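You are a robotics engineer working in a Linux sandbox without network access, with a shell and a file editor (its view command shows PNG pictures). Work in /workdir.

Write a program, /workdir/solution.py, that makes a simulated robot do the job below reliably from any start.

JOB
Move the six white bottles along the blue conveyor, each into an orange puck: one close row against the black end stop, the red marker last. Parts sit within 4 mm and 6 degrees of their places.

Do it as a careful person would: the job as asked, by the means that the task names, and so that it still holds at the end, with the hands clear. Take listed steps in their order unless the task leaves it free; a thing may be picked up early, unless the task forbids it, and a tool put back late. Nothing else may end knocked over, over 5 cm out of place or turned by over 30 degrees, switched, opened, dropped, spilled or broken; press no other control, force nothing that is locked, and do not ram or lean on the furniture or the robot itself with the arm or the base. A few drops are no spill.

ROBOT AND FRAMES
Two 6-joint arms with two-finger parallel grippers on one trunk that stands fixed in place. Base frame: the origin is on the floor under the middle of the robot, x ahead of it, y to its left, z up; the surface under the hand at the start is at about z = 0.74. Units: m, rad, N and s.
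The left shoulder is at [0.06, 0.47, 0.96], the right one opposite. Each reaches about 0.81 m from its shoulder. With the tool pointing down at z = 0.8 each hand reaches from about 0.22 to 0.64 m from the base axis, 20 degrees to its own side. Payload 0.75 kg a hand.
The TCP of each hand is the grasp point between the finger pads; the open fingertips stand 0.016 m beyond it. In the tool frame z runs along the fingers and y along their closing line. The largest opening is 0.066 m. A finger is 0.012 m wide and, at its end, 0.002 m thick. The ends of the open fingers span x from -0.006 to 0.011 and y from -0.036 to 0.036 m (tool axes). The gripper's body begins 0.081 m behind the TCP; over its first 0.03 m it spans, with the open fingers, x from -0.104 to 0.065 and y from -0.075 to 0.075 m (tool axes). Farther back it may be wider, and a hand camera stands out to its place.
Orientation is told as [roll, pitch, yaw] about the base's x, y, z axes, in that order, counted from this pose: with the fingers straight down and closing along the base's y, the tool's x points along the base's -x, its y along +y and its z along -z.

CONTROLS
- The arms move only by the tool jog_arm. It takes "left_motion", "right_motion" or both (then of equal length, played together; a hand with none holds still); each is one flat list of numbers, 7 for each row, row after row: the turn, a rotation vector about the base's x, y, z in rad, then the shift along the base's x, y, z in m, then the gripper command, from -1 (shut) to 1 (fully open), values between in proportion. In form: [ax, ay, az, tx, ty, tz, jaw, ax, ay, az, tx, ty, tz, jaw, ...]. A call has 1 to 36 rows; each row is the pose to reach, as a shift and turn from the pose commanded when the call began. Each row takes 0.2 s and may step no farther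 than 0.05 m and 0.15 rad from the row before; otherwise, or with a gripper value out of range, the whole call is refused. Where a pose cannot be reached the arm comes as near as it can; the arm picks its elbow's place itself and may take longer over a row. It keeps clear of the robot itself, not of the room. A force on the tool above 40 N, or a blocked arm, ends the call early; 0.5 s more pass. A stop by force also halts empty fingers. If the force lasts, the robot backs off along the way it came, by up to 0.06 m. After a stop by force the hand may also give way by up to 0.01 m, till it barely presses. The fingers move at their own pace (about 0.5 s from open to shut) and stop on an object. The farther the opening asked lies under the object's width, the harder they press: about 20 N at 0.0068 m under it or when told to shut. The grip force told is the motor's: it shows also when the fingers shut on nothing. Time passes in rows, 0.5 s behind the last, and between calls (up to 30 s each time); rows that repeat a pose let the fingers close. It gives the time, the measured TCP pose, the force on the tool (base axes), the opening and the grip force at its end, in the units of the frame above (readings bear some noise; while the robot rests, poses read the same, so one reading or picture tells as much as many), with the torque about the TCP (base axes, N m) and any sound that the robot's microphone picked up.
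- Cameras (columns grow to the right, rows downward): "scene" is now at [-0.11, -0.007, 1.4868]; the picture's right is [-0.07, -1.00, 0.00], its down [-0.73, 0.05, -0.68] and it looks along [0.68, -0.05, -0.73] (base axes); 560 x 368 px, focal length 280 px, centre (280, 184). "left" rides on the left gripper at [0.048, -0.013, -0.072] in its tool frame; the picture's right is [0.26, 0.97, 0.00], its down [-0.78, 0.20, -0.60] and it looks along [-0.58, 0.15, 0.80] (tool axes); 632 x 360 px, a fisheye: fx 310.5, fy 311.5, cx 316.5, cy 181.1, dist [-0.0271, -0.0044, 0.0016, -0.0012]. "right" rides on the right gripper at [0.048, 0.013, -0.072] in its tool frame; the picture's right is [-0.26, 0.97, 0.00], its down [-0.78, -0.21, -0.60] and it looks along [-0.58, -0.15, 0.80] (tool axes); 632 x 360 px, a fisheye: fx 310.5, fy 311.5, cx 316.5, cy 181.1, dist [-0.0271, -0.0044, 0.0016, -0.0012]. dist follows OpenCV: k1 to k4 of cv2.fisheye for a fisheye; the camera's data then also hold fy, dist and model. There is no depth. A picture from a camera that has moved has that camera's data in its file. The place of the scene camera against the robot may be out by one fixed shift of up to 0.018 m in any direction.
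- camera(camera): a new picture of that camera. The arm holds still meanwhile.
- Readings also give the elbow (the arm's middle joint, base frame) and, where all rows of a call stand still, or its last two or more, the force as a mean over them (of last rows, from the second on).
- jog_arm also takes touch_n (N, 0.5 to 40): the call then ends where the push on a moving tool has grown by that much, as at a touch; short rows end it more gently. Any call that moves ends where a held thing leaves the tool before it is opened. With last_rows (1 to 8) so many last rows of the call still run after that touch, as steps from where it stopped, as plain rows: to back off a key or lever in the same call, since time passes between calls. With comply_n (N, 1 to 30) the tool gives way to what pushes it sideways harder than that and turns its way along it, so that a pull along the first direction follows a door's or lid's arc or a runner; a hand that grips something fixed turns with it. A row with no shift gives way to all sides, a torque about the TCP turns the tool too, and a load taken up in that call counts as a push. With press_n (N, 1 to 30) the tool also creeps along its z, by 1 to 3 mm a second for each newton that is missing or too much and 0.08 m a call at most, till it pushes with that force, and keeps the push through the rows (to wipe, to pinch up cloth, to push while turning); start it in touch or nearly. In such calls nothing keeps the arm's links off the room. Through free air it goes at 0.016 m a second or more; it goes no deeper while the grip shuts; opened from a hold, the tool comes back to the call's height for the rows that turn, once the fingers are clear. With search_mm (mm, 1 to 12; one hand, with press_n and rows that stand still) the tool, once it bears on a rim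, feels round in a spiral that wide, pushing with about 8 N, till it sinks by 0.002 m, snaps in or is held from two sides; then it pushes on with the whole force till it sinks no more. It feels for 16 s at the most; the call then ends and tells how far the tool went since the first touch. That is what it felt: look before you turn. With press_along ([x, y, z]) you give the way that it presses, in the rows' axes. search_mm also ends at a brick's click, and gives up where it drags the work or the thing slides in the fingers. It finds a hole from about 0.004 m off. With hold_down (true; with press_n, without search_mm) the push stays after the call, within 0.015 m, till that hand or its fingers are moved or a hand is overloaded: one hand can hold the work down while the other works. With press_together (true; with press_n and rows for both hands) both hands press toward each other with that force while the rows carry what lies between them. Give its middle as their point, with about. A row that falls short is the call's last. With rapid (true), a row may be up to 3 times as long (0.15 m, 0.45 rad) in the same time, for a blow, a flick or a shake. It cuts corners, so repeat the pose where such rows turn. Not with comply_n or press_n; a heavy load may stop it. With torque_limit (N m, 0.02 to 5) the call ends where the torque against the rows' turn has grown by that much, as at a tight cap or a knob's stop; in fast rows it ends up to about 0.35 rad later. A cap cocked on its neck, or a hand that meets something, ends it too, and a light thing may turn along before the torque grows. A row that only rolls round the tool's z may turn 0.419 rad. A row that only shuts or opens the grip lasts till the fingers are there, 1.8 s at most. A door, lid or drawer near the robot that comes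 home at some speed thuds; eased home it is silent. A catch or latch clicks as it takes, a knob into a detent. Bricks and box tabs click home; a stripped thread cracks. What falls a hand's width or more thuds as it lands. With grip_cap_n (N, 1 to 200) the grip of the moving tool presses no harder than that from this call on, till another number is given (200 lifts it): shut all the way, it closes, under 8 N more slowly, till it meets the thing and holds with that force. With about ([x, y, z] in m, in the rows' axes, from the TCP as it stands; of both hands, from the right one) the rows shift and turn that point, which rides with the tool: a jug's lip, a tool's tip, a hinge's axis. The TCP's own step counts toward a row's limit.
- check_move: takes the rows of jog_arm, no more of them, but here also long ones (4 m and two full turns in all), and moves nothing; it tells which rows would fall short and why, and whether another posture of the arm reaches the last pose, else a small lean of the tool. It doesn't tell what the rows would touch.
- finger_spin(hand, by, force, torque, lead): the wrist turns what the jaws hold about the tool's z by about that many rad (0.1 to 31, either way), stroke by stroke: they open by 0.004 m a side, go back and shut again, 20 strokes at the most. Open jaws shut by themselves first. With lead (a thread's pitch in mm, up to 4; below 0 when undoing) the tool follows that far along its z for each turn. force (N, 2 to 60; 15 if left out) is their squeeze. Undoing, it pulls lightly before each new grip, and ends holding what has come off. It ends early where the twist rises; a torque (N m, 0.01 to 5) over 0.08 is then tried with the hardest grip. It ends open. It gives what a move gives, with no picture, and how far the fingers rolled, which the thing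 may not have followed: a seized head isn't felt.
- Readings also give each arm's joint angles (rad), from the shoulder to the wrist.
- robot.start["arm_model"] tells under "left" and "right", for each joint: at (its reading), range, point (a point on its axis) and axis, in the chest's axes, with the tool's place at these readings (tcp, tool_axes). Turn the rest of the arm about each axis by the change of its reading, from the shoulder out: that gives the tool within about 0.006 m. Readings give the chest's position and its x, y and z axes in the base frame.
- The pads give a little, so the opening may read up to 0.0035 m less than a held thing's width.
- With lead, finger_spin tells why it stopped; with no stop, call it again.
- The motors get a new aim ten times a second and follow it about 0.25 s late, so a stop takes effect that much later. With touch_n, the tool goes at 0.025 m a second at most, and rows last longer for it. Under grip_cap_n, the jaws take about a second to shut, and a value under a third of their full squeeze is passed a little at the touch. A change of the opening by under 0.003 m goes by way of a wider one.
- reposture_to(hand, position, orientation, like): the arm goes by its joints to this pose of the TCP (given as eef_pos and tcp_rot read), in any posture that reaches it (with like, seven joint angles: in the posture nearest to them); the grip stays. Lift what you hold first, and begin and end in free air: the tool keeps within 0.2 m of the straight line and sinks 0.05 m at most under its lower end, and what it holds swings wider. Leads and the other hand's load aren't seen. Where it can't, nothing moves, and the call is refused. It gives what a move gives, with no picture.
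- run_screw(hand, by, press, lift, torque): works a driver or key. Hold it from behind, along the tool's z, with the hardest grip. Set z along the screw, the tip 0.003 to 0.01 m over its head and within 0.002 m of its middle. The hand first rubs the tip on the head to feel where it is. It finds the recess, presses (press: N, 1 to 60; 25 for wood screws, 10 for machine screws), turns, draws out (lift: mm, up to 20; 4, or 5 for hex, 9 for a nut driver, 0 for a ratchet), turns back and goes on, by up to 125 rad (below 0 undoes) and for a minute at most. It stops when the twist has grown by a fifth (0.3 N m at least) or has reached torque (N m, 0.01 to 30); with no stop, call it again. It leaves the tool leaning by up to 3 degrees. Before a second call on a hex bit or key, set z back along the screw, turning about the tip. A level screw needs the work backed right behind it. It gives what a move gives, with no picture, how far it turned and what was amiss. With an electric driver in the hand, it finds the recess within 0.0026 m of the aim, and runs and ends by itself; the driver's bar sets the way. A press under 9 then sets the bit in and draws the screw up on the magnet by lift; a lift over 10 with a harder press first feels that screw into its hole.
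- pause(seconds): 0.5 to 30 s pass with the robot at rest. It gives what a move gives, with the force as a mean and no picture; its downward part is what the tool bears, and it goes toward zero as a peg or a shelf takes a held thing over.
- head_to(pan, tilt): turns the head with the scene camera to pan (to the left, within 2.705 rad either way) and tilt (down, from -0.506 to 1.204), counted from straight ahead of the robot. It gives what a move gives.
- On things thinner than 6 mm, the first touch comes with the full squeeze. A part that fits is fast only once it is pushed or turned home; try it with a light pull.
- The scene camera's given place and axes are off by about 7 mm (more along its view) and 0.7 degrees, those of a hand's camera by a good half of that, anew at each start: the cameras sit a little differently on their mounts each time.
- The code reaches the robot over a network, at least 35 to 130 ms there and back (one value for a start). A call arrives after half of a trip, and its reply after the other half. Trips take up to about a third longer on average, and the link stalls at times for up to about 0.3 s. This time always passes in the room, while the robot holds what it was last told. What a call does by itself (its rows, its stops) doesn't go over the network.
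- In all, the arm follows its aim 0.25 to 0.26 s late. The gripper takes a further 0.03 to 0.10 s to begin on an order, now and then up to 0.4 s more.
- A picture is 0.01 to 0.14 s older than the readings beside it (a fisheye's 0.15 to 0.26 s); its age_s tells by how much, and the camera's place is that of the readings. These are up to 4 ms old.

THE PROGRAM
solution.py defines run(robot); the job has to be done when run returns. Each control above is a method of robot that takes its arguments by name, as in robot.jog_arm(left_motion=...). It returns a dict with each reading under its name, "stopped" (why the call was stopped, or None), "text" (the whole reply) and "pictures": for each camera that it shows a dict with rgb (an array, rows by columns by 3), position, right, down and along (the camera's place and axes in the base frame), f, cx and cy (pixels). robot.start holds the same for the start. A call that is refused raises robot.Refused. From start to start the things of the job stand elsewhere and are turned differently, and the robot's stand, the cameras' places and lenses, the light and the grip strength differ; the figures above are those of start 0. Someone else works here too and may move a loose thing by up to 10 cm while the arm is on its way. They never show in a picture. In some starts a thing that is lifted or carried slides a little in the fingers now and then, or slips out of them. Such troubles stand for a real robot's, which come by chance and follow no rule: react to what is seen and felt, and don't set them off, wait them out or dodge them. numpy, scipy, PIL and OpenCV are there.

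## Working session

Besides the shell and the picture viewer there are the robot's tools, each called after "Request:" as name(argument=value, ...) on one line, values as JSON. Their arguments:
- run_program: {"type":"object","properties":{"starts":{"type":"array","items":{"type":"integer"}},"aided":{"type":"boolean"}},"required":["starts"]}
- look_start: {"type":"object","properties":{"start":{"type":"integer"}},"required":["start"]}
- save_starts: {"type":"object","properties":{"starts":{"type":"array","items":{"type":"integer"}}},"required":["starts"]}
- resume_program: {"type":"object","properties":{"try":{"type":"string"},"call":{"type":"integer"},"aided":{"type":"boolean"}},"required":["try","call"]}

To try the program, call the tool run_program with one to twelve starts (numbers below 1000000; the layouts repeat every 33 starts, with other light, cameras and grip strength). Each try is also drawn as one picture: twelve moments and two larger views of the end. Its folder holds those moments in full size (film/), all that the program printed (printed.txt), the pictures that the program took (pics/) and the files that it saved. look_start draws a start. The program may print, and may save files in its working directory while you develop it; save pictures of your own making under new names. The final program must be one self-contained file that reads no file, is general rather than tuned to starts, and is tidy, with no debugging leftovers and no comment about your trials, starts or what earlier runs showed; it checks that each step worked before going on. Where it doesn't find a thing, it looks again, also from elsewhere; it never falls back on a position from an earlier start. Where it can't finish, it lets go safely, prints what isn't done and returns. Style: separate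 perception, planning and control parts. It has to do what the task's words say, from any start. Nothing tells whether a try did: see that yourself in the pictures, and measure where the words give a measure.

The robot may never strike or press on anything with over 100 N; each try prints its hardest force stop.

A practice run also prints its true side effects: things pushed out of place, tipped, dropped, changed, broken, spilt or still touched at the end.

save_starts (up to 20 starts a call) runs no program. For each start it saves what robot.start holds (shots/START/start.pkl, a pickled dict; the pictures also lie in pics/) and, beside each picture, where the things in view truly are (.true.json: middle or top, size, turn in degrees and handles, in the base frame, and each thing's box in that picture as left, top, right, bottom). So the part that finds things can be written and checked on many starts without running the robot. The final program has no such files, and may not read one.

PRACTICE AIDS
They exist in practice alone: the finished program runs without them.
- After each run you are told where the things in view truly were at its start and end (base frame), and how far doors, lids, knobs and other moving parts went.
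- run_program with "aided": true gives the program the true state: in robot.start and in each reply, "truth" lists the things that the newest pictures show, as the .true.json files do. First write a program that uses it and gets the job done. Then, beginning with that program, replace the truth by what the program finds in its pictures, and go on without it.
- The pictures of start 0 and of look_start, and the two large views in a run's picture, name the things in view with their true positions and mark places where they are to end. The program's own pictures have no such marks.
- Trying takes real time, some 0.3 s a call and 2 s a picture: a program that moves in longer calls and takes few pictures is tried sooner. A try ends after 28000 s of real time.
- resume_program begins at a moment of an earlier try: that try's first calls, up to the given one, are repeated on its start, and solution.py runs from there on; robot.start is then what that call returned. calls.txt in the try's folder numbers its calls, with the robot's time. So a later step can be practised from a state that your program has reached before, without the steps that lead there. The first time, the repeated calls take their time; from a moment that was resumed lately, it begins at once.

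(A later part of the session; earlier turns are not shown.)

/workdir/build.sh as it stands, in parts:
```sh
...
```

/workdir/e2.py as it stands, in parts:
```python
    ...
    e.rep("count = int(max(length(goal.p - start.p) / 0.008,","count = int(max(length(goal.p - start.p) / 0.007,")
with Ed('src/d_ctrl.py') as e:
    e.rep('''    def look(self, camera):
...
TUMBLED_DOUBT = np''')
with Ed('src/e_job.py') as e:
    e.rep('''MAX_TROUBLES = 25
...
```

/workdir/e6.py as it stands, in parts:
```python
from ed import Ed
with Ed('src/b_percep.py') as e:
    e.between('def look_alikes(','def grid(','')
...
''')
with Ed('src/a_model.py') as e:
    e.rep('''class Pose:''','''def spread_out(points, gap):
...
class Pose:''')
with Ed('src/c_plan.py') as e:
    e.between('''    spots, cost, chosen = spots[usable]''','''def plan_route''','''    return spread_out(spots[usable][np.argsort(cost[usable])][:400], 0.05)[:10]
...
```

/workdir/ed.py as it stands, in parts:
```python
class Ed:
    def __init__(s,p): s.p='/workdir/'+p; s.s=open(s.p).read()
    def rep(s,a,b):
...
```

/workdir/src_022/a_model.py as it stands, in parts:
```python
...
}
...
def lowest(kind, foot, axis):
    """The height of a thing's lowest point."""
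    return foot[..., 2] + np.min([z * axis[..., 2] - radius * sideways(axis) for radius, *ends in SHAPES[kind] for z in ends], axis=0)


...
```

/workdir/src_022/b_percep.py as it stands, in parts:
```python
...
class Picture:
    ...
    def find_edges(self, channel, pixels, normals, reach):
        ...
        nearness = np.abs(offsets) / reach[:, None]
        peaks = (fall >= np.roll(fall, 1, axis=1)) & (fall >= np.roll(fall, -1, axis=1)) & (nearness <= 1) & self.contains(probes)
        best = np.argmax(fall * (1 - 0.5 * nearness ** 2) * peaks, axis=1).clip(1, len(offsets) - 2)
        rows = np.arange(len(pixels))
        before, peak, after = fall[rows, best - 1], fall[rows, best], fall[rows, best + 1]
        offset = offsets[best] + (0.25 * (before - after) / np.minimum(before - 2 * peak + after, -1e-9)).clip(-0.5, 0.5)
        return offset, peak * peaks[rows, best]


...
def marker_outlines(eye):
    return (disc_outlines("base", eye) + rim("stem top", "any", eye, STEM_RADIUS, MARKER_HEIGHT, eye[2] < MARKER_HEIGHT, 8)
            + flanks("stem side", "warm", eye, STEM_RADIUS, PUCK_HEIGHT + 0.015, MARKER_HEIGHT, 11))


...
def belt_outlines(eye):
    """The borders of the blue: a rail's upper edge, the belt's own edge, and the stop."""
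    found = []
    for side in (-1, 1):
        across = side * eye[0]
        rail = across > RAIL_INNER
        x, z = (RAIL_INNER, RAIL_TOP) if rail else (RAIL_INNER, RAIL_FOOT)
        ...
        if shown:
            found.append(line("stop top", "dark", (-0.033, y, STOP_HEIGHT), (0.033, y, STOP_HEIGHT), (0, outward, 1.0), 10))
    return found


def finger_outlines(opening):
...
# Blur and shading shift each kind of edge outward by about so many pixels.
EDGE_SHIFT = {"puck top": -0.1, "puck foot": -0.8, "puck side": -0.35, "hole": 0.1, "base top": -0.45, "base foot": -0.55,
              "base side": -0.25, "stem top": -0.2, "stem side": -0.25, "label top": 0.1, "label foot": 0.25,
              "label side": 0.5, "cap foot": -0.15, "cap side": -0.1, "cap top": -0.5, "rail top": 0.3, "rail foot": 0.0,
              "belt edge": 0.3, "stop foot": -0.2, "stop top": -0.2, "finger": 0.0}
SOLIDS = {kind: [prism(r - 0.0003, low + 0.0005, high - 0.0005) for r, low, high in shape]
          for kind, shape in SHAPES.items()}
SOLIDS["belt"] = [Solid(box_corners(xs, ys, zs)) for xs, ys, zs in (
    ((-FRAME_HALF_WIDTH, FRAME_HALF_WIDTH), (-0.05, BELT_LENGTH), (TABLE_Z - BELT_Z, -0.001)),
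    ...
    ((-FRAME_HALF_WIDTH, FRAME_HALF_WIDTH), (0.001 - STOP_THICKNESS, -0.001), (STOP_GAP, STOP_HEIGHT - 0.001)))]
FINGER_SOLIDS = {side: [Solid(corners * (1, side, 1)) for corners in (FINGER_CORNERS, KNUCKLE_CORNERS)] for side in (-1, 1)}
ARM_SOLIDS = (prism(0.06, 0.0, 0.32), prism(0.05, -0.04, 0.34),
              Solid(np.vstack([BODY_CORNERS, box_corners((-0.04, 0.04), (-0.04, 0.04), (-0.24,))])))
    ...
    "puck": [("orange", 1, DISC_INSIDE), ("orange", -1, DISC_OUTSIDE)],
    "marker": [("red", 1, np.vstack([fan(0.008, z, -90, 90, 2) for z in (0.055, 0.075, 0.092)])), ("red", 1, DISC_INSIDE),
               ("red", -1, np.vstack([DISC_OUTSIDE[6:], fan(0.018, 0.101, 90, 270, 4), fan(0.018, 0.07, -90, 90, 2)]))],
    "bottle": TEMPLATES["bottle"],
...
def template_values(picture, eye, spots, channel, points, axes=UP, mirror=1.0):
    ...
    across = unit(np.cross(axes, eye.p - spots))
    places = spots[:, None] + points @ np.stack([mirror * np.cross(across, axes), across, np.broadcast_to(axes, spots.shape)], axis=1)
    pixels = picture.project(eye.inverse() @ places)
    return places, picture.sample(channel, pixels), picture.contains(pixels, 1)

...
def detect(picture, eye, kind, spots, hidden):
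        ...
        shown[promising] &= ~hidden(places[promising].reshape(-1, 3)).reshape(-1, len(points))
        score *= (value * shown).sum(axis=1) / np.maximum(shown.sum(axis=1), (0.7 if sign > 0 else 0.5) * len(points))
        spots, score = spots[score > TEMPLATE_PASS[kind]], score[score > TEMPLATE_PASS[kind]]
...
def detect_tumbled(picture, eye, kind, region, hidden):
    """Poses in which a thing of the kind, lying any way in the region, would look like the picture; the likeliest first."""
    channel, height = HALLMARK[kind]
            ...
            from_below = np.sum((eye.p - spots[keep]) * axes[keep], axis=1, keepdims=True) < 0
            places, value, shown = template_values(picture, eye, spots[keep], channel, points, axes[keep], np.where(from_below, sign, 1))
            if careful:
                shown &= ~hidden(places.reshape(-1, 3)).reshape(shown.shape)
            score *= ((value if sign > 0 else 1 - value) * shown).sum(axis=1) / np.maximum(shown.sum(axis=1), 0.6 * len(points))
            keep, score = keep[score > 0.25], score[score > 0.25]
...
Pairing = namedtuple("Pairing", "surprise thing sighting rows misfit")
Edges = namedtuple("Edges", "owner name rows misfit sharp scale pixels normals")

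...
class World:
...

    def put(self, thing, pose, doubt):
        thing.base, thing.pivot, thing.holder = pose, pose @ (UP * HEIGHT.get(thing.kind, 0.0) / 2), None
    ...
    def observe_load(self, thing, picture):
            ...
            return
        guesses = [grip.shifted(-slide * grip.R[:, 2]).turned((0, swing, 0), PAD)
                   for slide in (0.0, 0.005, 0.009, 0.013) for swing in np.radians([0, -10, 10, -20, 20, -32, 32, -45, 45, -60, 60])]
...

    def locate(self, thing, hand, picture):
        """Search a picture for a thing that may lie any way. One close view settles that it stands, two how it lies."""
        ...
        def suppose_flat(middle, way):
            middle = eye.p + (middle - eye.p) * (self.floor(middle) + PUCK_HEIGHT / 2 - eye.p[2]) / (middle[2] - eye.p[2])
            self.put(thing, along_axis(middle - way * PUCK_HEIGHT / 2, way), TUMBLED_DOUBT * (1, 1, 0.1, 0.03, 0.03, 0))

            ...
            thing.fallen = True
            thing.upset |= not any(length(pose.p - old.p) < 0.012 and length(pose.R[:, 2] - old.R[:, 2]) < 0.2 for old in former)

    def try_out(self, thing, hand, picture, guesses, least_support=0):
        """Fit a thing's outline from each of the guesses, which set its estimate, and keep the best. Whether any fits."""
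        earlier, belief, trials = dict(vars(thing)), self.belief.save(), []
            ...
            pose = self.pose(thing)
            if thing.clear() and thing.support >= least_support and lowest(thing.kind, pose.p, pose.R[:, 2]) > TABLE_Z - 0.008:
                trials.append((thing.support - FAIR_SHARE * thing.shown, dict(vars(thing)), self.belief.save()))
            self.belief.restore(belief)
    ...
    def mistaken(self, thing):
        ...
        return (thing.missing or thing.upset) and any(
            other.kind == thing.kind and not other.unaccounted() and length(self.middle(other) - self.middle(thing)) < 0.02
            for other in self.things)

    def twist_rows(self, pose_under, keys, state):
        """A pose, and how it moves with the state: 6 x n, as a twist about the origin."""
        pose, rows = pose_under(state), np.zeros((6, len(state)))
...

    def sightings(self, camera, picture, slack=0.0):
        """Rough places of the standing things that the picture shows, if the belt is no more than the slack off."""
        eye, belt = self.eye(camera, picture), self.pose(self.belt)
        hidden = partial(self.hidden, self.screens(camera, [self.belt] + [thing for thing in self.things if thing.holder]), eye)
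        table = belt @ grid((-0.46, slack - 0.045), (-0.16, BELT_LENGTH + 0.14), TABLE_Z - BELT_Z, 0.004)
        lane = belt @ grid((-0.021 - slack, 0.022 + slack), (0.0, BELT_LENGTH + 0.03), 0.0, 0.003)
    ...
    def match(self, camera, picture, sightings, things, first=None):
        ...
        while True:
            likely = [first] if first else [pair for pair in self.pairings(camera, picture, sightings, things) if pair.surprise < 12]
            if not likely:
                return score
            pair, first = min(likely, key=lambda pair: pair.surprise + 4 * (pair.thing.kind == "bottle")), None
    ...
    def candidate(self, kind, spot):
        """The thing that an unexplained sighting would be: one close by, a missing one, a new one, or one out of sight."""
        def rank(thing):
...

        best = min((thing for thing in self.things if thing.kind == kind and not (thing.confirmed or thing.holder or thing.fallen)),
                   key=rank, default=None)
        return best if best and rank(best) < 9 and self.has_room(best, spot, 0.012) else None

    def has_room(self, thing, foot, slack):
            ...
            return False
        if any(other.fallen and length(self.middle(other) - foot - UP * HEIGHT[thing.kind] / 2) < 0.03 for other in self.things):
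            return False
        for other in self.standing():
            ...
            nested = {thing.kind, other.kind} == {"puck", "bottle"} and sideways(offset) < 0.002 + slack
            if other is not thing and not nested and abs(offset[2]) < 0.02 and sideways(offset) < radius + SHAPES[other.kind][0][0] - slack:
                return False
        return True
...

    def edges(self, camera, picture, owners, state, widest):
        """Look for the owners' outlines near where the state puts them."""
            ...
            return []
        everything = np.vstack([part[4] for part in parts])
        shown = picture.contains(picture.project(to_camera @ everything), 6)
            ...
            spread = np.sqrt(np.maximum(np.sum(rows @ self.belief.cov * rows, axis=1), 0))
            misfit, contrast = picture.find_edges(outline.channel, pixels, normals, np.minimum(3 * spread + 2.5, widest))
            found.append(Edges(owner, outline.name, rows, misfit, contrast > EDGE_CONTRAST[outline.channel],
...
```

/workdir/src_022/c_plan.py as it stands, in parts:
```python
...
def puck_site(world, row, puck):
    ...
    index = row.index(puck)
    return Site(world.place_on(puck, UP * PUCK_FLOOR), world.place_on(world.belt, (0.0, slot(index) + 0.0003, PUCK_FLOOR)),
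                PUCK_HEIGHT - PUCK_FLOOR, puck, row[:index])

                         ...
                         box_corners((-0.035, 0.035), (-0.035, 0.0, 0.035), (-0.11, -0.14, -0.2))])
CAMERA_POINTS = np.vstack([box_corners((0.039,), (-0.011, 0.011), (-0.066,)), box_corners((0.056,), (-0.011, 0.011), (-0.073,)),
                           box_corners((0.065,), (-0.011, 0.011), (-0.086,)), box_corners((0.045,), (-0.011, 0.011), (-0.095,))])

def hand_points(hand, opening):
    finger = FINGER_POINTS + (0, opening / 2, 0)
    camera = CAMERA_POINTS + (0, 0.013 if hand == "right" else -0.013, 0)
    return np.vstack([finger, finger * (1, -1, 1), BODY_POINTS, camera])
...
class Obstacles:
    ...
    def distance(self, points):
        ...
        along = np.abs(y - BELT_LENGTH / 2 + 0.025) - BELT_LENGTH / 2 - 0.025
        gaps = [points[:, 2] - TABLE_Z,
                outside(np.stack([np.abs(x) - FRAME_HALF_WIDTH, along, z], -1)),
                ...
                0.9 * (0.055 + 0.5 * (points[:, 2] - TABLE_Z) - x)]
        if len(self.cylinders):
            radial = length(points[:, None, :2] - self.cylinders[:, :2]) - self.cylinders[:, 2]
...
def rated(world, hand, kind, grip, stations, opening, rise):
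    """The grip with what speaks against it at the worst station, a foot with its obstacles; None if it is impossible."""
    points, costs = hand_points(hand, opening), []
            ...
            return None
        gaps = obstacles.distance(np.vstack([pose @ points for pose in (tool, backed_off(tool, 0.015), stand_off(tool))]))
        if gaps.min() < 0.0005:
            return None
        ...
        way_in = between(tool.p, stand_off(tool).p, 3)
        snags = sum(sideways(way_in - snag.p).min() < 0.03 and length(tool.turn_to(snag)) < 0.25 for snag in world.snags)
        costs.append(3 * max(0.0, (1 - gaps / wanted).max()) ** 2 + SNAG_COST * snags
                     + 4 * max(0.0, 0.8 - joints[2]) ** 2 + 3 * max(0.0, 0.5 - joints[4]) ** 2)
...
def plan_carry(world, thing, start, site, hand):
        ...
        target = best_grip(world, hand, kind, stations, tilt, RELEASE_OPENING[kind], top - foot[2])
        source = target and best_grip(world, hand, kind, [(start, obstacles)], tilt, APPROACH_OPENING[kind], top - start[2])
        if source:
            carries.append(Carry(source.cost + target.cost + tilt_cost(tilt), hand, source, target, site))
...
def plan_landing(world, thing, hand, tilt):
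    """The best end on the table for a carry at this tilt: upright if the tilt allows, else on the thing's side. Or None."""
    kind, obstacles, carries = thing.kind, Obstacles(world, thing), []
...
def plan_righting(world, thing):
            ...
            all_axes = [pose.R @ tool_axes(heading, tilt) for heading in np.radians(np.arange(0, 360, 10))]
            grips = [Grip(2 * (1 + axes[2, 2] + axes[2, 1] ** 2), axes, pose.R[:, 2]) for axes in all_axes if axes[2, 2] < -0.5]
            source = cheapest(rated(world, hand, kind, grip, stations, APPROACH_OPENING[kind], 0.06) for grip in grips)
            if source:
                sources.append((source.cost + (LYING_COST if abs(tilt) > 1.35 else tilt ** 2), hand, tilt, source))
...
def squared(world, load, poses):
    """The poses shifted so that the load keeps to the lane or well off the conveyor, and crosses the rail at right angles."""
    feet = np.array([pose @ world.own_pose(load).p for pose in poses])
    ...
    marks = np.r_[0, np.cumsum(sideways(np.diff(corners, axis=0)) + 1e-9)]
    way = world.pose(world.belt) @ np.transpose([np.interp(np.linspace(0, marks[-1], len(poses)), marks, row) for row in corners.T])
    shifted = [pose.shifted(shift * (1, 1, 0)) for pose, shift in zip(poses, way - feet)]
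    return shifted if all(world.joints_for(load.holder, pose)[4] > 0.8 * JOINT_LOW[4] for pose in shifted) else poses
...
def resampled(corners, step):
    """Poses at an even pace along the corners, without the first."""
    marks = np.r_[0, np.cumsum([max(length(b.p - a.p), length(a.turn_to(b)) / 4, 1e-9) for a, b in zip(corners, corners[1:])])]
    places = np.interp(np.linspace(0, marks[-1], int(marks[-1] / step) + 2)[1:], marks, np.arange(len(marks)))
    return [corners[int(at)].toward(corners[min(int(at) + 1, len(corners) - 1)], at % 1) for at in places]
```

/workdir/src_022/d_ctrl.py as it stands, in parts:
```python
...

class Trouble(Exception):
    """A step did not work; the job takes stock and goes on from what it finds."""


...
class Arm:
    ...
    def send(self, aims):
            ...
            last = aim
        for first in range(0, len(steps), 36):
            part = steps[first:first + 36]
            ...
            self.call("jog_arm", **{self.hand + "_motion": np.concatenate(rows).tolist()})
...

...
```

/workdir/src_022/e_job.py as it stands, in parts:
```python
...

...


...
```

```bash
cd /workdir && cat > reg.py <<'E'
import os; os.environ["OMP_NUM_THREADS"]=os.environ["OPENBLAS_NUM_THREADS"]="1"
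# replays logged runs with the current src and compares every command
import sys,types,pickle,glob,numpy as np,cv2
def dec(r):
    r=dict(r); r.pop('truth',None)
    if r.get('pictures'): r['pictures']={c:dict(p,rgb=cv2.imdecode(np.frombuffer(p['rgb'],np.uint8),1)) for c,p in r['pictures'].items()}
    return r
class Replay:
    class Refused(Exception): pass
    def __init__(s,L): s.L=L; s.i=0; s.start=dec(L[0][2]); s.worst=0
    def __getattr__(s,name):
        def call(**kw):
            s.i+=1
            if s.i>=len(s.L) or s.L[s.i][0]!=name or set(kw)!=set(s.L[s.i][1]): raise SystemExit('diverged at %d'%s.i)
            for k,v in kw.items():
                o=s.L[s.i][1][k]
                if isinstance(v,str): ok=v==o
                else:
                    ok=np.shape(v)==np.shape(o)
                    if ok: s.worst=max(s.worst,np.abs(np.array(v)-o).max())
                if not ok: raise SystemExit('differs at %d (worst so far %g)'%(s.i,s.worst))
            r=s.L[s.i][2]
            if isinstance(r,str): raise s.Refused(r)
            return dec(r)
        return call
src=''.join(open(f).read() for f in sorted(glob.glob('/workdir/src/[a-e]_*.py')))
for run in sys.argv[1:]:
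    m=types.ModuleType('sol'); exec(compile(src,'solution.py','exec'),m.__dict__); m.print=lambda *a:None
    R=Replay(pickle.load(open(f'/workdir/runs/{run}/log.pkl','rb')))
    try: m.run(R)
    except SystemExit as e: print(e)
    print(run,R.i+1,len(R.L),'worst',R.worst,flush=True)
E
cat > /tmp/tidy1.py <<'E'
import sys; sys.path.insert(0,'/workdir')
from ed import Ed
with Ed('src/a_model.py') as e:
    e.rep('''    return foot[..., 2] + np.min([z * axis[..., 2] - radius * sideways(axis) for radius, *ends in SHAPES[kind] for z in ends], axis=0)
''','''    rims = [z * axis[..., 2] - radius * sideways(axis) for radius, *ends in SHAPES[kind] for z in ends]
    return foot[..., 2] + np.min(rims, axis=0)
''')
with Ed('src/b_percep.py') as e:
    e.rep('''        peaks = (fall >= np.roll(fall, 1, axis=1)) & (fall >= np.roll(fall, -1, axis=1)) & (nearness <= 1) & self.contains(probes)
''','''        peaks = (fall >= np.roll(fall, 1, axis=1)) & (fall >= np.roll(fall, -1, axis=1))
        peaks &= (nearness <= 1) & self.contains(probes)
''')
    e.rep('''        offset = offsets[best] + (0.25 * (before - after) / np.minimum(before - 2 * peak + after, -1e-9)).clip(-0.5, 0.5)
        return offset, peak * peaks[rows, best]
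''','''        fraction = 0.25 * (before - after) / np.minimum(before - 2 * peak + after, -1e-9)
        return offsets[best] + fraction.clip(-0.5, 0.5), peak * peaks[rows, best]
''')
    e.rep('''    return (disc_outlines("base", eye) + rim("stem top"''','''    return (disc_outlines("base", eye)
            + rim("stem top"''')
    e.rep('''            found.append(line("stop top", "dark", (-0.033, y, STOP_HEIGHT), (0.033, y, STOP_HEIGHT), (0, outward, 1.0), 10))
''','''            ends = (-0.033, y, STOP_HEIGHT), (0.033, y, STOP_HEIGHT)
            found.append(line("stop top", "dark", *ends, (0, outward, 1.0), 10))
''')
    e.rep('''    found = []
    for side in (-1, 1):
        for edge, outward, count in ((FINGER_BACK, (-1.0, 0, 0), 14), (FINGER_END, UP, 5), (FINGER_FRONT, (1.0, 0, 0), 14)):
''','''    found, edges = [], ((FINGER_BACK, (-1.0, 0, 0), 14), (FINGER_END, UP, 5), (FINGER_FRONT, (1.0, 0, 0), 14))
    for side in (-1, 1):
        for edge, outward, count in edges:
''')
    e.between('EDGE_SHIFT = {','SOLIDS = {kind','''EDGE_SHIFT = {
    "puck top": -0.1, "puck foot": -0.8, "puck side": -0.35, "hole": 0.1,
    "base top": -0.45, "base foot": -0.55, "base side": -0.25, "stem top": -0.2, "stem side": -0.25,
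    "label top": 0.1, "label foot": 0.25, "label side": 0.5, "cap foot": -0.15, "cap side": -0.1, "cap top": -0.5,
    "rail top": 0.3, "rail foot": 0.0, "belt edge": 0.3, "stop foot": -0.2, "stop top": -0.2, "finger": 0.0,
}
''')
    e.rep('''for corners in (FINGER_CORNERS, KNUCKLE_CORNERS)] for side in (-1, 1)}''','''for corners in (FINGER_CORNERS, KNUCKLE_CORNERS)]
                 for side in (-1, 1)}''')
    e.rep('''for z in (0.055, 0.075, 0.092)])), ("red", 1, DISC_INSIDE),''','''for z in (0.055, 0.075, 0.092)])),
               ("red", 1, DISC_INSIDE),''')
    e.rep('''    places = spots[:, None] + points @ np.stack([mirror * np.cross(across, axes), across, np.broadcast_to(axes, spots.shape)], axis=1)
''','''    frames = np.stack([mirror * np.cross(across, axes), across, np.broadcast_to(axes, spots.shape)], axis=1)
    places = spots[:, None] + points @ frames
''')
    e.rep('"""Poses in which a thing of the kind, lying any way in the region, would look like the picture; the likeliest first."""','"""Poses in which a thing lying any way in the region would look like the picture, the likeliest first."""')
    e.rep('''            places, value, shown = template_values(picture, eye, spots[keep], channel, points, axes[keep], np.where(from_below, sign, 1))
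''','''            mirror = np.where(from_below, sign, 1)
            places, value, shown = template_values(picture, eye, spots[keep], channel, points, axes[keep], mirror)
            value = value if sign > 0 else 1 - value
''')
    e.rep('score *= ((value if sign > 0 else 1 - value) * shown)','score *= (value * shown)')
    e.between('        guesses = [grip.shifted(-slide','    def locate','''        swings = np.radians([0, -10, 10, -20, 20, -32, 32, -45, 45, -60, 60])
        grips = [grip.shifted(-slide * grip.R[:, 2]).turned((0, swing, 0), PAD)
                 for slide in (0.0, 0.005, 0.009, 0.013) for swing in swings]
        guesses = [partial(self.attach, thing, hand, guess, held_doubt(0.003, 0.09)) for guess in grips]
        self.try_out(thing, hand, picture, guesses)

''')
    e.rep('''            middle = eye.p + (middle - eye.p) * (self.floor(middle) + PUCK_HEIGHT / 2 - eye.p[2]) / (middle[2] - eye.p[2])
''','''            ray = middle - eye.p
            middle = eye.p + ray * (self.floor(middle) + PUCK_HEIGHT / 2 - eye.p[2]) / ray[2]
''')
    e.rep('''< 0.012 and length(pose.R[:, 2] - old.R[:, 2]) < 0.2 for old in former)''','''< 0.012 and length(pose.R[:, 2] - old.R[:, 2]) < 0.2
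                                   for old in former)''')
    e.rep('"""Fit a thing\'s outline from each of the guesses, which set its estimate, and keep the best. Whether any fits."""','"""Fit a thing\'s outline from each guess, which sets its estimate, and keep the best. Whether any fits."""')
    e.rep('''            if thing.clear() and thing.support >= least_support and lowest(thing.kind, pose.p, pose.R[:, 2]) > TABLE_Z - 0.008:
''','''            above_table = lowest(thing.kind, pose.p, pose.R[:, 2]) > TABLE_Z - 0.008
            if thing.clear() and thing.support >= least_support and above_table:
''')
    e.rep('''            other.kind == thing.kind and not other.unaccounted() and length(self.middle(other) - self.middle(thing)) < 0.02
            for other in self.things)
''','''            length(self.middle(other) - self.middle(thing)) < 0.02
            for other in self.things if other.kind == thing.kind and not other.unaccounted())

    # Slopes and sight lines.
''')
    e.rep('''        hidden = partial(self.hidden, self.screens(camera, [self.belt] + [thing for thing in self.things if thing.holder]), eye)
''','''        held = [thing for thing in self.things if thing.holder]
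        hidden = partial(self.hidden, self.screens(camera, [self.belt] + held), eye)
''')
    e.rep('''            likely = [first] if first else [pair for pair in self.pairings(camera, picture, sightings, things) if pair.surprise < 12]
''','''            likely = [first] if first else [
                pair for pair in self.pairings(camera, picture, sightings, things) if pair.surprise < 12]
''')
    e.rep('"""The thing that an unexplained sighting would be: one close by, a missing one, a new one, or one out of sight."""','"""The thing that an unexplained sighting would be: one close by, missing, new, or out of sight."""')
    e.between('        best = min((thing for thing in self.things if thing.kind == kind','        return best if best and','''        open_things = [thing for thing in self.things if not (thing.confirmed or thing.holder or thing.fallen)]
        best = min((thing for thing in open_things if thing.kind == kind), key=rank, default=None)
''')
    e.rep('''        if any(other.fallen and length(self.middle(other) - foot - UP * HEIGHT[thing.kind] / 2) < 0.03 for other in self.things):
''','''        middle = foot + UP * HEIGHT[thing.kind] / 2
        if any(other.fallen and length(self.middle(other) - middle) < 0.03 for other in self.things):
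''')
    e.rep('''            if other is not thing and not nested and abs(offset[2]) < 0.02 and sideways(offset) < radius + SHAPES[other.kind][0][0] - slack:
''','''            overlapping = abs(offset[2]) < 0.02 and sideways(offset) < radius + SHAPES[other.kind][0][0] - slack
            if other is not thing and overlapping and not nested:
''')
    e.rep('''        found = []
        for (owner, outline, pose, twist, points), use in zip(parts, np.split(shown, np.cumsum([len(p[4]) for p in parts]))):
''','''        found, uses = [], np.split(shown, np.cumsum([len(points) for *_, points in parts]))
        for (owner, outline, pose, twist, points), use in zip(parts, uses):
''')
    e.rep('everything = np.vstack([part[4] for part in parts])','everything = np.vstack([points for *_, points in parts])')
    e.between('            misfit, contrast = picture.find_edges(','        return found\n\n    def fit','''            reach = np.minimum(3 * spread + 2.5, widest)
            misfit, contrast = picture.find_edges(outline.channel, pixels, normals, reach)
            found.append(Edges(owner, rows, misfit, contrast > EDGE_CONTRAST[outline.channel], length(pull)))
''')
    e.rep('"owner name rows misfit sharp scale pixels normals"','"owner rows misfit sharp scale"')
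    e.rep('''    def sightings(self''','''    # Telling which thing is which.

    def sightings(self''')
    e.rep('''    def edges(self''','''    # Fitting outlines.

    def edges(self''')
    e.rep('''    def put(self, thing''','''    # Taking in what the hands have done.

    def put(self, thing''')
with Ed('src/c_plan.py') as e:
    e.rep('''    return Site(world.place_on(puck, UP * PUCK_FLOOR), world.place_on(world.belt, (0.0, slot(index) + 0.0003, PUCK_FLOOR)),
                PUCK_HEIGHT - PUCK_FLOOR, puck, row[:index])''','''    end = world.place_on(world.belt, (0.0, slot(index) + 0.0003, PUCK_FLOOR))
    return Site(world.place_on(puck, UP * PUCK_FLOOR), end, PUCK_HEIGHT - PUCK_FLOOR, puck, row[:index])''')
    e.between('CAMERA_POINTS = ','\n\ndef hand_points','''CAMERA_POINTS = np.vstack([box_corners((x,), (-0.011, 0.011), (z,))
                           for x, z in ((0.039, -0.066), (0.056, -0.073), (0.065, -0.086), (0.045, -0.095))])
''')
    e.between('        gaps = [points[:, 2] - TABLE_Z,','        if len(self.cylinders)','''        across = np.abs(x) - FRAME_HALF_WIDTH
        frame = across, along, z
        rails = np.abs(np.abs(x) - RAIL_OUTER) - (RAIL_OUTER - RAIL_INNER), along, z - RAIL_TOP
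        stop = across, np.abs(y + STOP_THICKNESS / 2) - STOP_THICKNESS / 2, z - STOP_HEIGHT
        table = points[:, 2] - TABLE_Z
        card = 0.9 * (0.055 + 0.5 * table - x)
        gaps = [table, card] + [outside(np.stack(excess, -1)) for excess in (frame, rails, stop)]
''')
    e.rep('"""The grip with what speaks against it at the worst station, a foot with its obstacles; None if it is impossible."""','"""The grip with its cost at the worst station, which is a foot with its obstacles. None if it is impossible."""')
    e.rep('''        gaps = obstacles.distance(np.vstack([pose @ points for pose in (tool, backed_off(tool, 0.015), stand_off(tool))]))
''','''        approach = stand_off(tool), backed_off(tool, 0.015), tool
        gaps = obstacles.distance(np.vstack([pose @ points for pose in approach]))
''')
    e.rep('''length(tool.turn_to(snag)) < 0.25 for snag in world.snags)''','''length(tool.turn_to(snag)) < 0.25
                    for snag in world.snags)''')
    e.rep('''        source = target and best_grip(world, hand, kind, [(start, obstacles)], tilt, APPROACH_OPENING[kind], top - start[2])
''','''        if target is None:
            continue
        source = best_grip(world, hand, kind, [(start, obstacles)], tilt, APPROACH_OPENING[kind], top - start[2])
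''')
    e.rep('"""The best end on the table for a carry at this tilt: upright if the tilt allows, else on the thing\'s side. Or None."""','"""The best end on the table for a carry at this tilt: upright if the tilt allows, else lying. Or None."""')
    e.rep('''            grips = [Grip(2 * (1 + axes[2, 2] + axes[2, 1] ** 2), axes, pose.R[:, 2]) for axes in all_axes if axes[2, 2] < -0.5]
''','''            grips = [Grip(2 * (1 + axes[2, 2] + axes[2, 1] ** 2), axes, pose.R[:, 2])
                     for axes in all_axes if axes[2, 2] < -0.5]
''')
    e.rep('"""The poses shifted so that the load keeps to the lane or well off the conveyor, and crosses the rail at right angles."""','"""The poses shifted so that the load keeps to the lane or well off it, and crosses the rail at right angles."""')
    e.rep('''    way = world.pose(world.belt) @ np.transpose([np.interp(np.linspace(0, marks[-1], len(poses)), marks, row) for row in corners.T])
''','''    places = np.linspace(0, marks[-1], len(poses))
    way = world.pose(world.belt) @ np.transpose([np.interp(places, marks, row) for row in corners.T])
''')
    e.rep('''    marks = np.r_[0, np.cumsum([max(length(b.p - a.p), length(a.turn_to(b)) / 4, 1e-9) for a, b in zip(corners, corners[1:])])]
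''','''    legs = [max(length(b.p - a.p), length(a.turn_to(b)) / 4, 1e-9) for a, b in zip(corners, corners[1:])]
    marks = np.r_[0, np.cumsum(legs)]
''')
with Ed('src/d_ctrl.py') as e:
    e.rep('''        for first in range(0, len(steps), 36):
            part = steps[first:first + 36]
            rows = [np.r_[self.aim.turn_to(aim), aim.p - self.aim.p, 2 * self.opening / MAX_OPENING - 1] for aim in part]
''','''        jaw = 2 * self.opening / MAX_OPENING - 1
        for first in range(0, len(steps), MAX_ROWS):
            part = steps[first:first + MAX_ROWS]
            rows = [np.r_[self.aim.turn_to(aim), aim.p - self.aim.p, jaw] for aim in part]
''')
    e.rep('''

class Trouble(''','''
MAX_ROWS = 36


class Trouble(''')
    e.rep('''        slopes = 1e5 * weights * [self.world.tool_at(self.hand, self.joints + 1e-5 * axis) @ point - here for axis in wrist]
''','''        moved = [self.world.tool_at(self.hand, self.joints + 1e-5 * axis) @ point - here for axis in wrist]
        slopes = 1e5 * weights * moved
''')
    e.rep('''            if all(thing in before and length(world.pose(thing).p - before[thing]) < 0.002 for thing in world.standing()):
''','''            if all(thing in before and length(world.pose(thing).p - before[thing]) < 0.002
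                   for thing in world.standing()):
''')
    e.rep('''        points = np.vstack([arm.tool @ hand_points(arm.hand, MAX_OPENING), self.world.pose(load) @ load_points(load.kind)])
''','''        points = np.vstack([arm.tool @ hand_points(arm.hand, MAX_OPENING),
                            self.world.pose(load) @ load_points(load.kind)])
''')
with Ed('src/e_job.py') as e:
    e.rep('''        for hand, side, own_end in (("left", 1, (belt @ (-0.03, 0.66, 0.0), 0.5, 0.24)), ("right", -1, (belt @ (0.0, 0.03, 0.0), -1.2, 0.2))):
''','''        far_end, stop_end = (belt @ (-0.03, 0.66, 0.0), 0.5, 0.24), (belt @ (0.0, 0.03, 0.0), -1.2, 0.2)
        for hand, side, own_end in (("left", 1, far_end), ("right", -1, stop_end)):
''')
    e.rep('"""The next of these things to take: one in the row\'s way, else from the table, and as near the stop as may be."""','"""The next of these things to take: one in the row\'s way, else one from the table, the nearest first."""')
    e.rep('''        off = [index for index, piece in enumerate(pieces) if any(self.misplacement(part, index) > PLACE_TOLERANCE for part in piece)]
''','''        off = [index for index, piece in enumerate(pieces)
               if any(self.misplacement(part, index) > PLACE_TOLERANCE for part in piece)]
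''')
    e.between('''    def run(self):''','''def run(robot)''','''    def run(self):
        try:
            for hand in HANDS:
                self.world.observe_fingers(hand, Picture(self.robot.start["pictures"][hand]))
            self.work()
        except (ArithmeticError, LookupError, ValueError) as error:
            print(f"Giving up, as the scene makes no sense: {error!r}")
        finally:
            self.wind_down()
        left = self.undone()
        if left:
            print("Not done: " + "; ".join(left) + ".")
        else:
            print("Done: six bottles in pucks and the marker stand in a close row.")


''')
E
python3 /tmp/tidy1.py && for f in src/[a-e]_*.py; do awk -v f=$(basename $f | cut -c1) 'length>120 {print f":"FNR": "$0}' $f; done; (time python3 reg.py 022_start67) 2>&1 | grep -v -E "^$|user|sys" & python3 reg.py 022_start49; wait
```

```text
022_start49 357 357 worst 0
022_start67 343 343 worst 0
real	1m13.642s
```

```bash
cd /workdir && sh build.sh && grep -c "left the tool" runs/0{11,12,13,14,15,16,17,19,21,22}_*/out.txt 2>/dev/null | grep -v ":0" | sed 's/runs.//;s/.out.txt//' | tr '\n' ' '; echo; grep -A5 "STOPPED" runs/021_start{34,38,40,41}/out.txt | grep -E "STOPPED|LOCATE" | cut -c1-130
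```

```text
2202 solution.py
011_start15:2 011_start5:6 012_start1:2 012_start5:6 014_start4:2 015_start18:2 015_start19:2 015_start4:2 016_start4:2 021_start38:2 021_start40:2 022_start67:4 022_start71:2 
runs/021_start38/out.txt:   STOPPED 120 stopped in row 9 (left hand): the held thing left the tool; the commanded pose is now the 
runs/021_start38/out.txt-   LOCATE bottle 5  lean 0 71 72 true [557, 236, 850] t0 err [5.5, -4.5, 0.2]
runs/021_start40/out.txt:   STOPPED 65 stopped in row 8 (left hand): the held thing left the tool; the commanded pose is now the m
runs/021_start40/out.txt-   LOCATE bottle 1  lean 0 70 72 true [564, 135, 850] t0 err [2.5, -0.2, 0.2]
```

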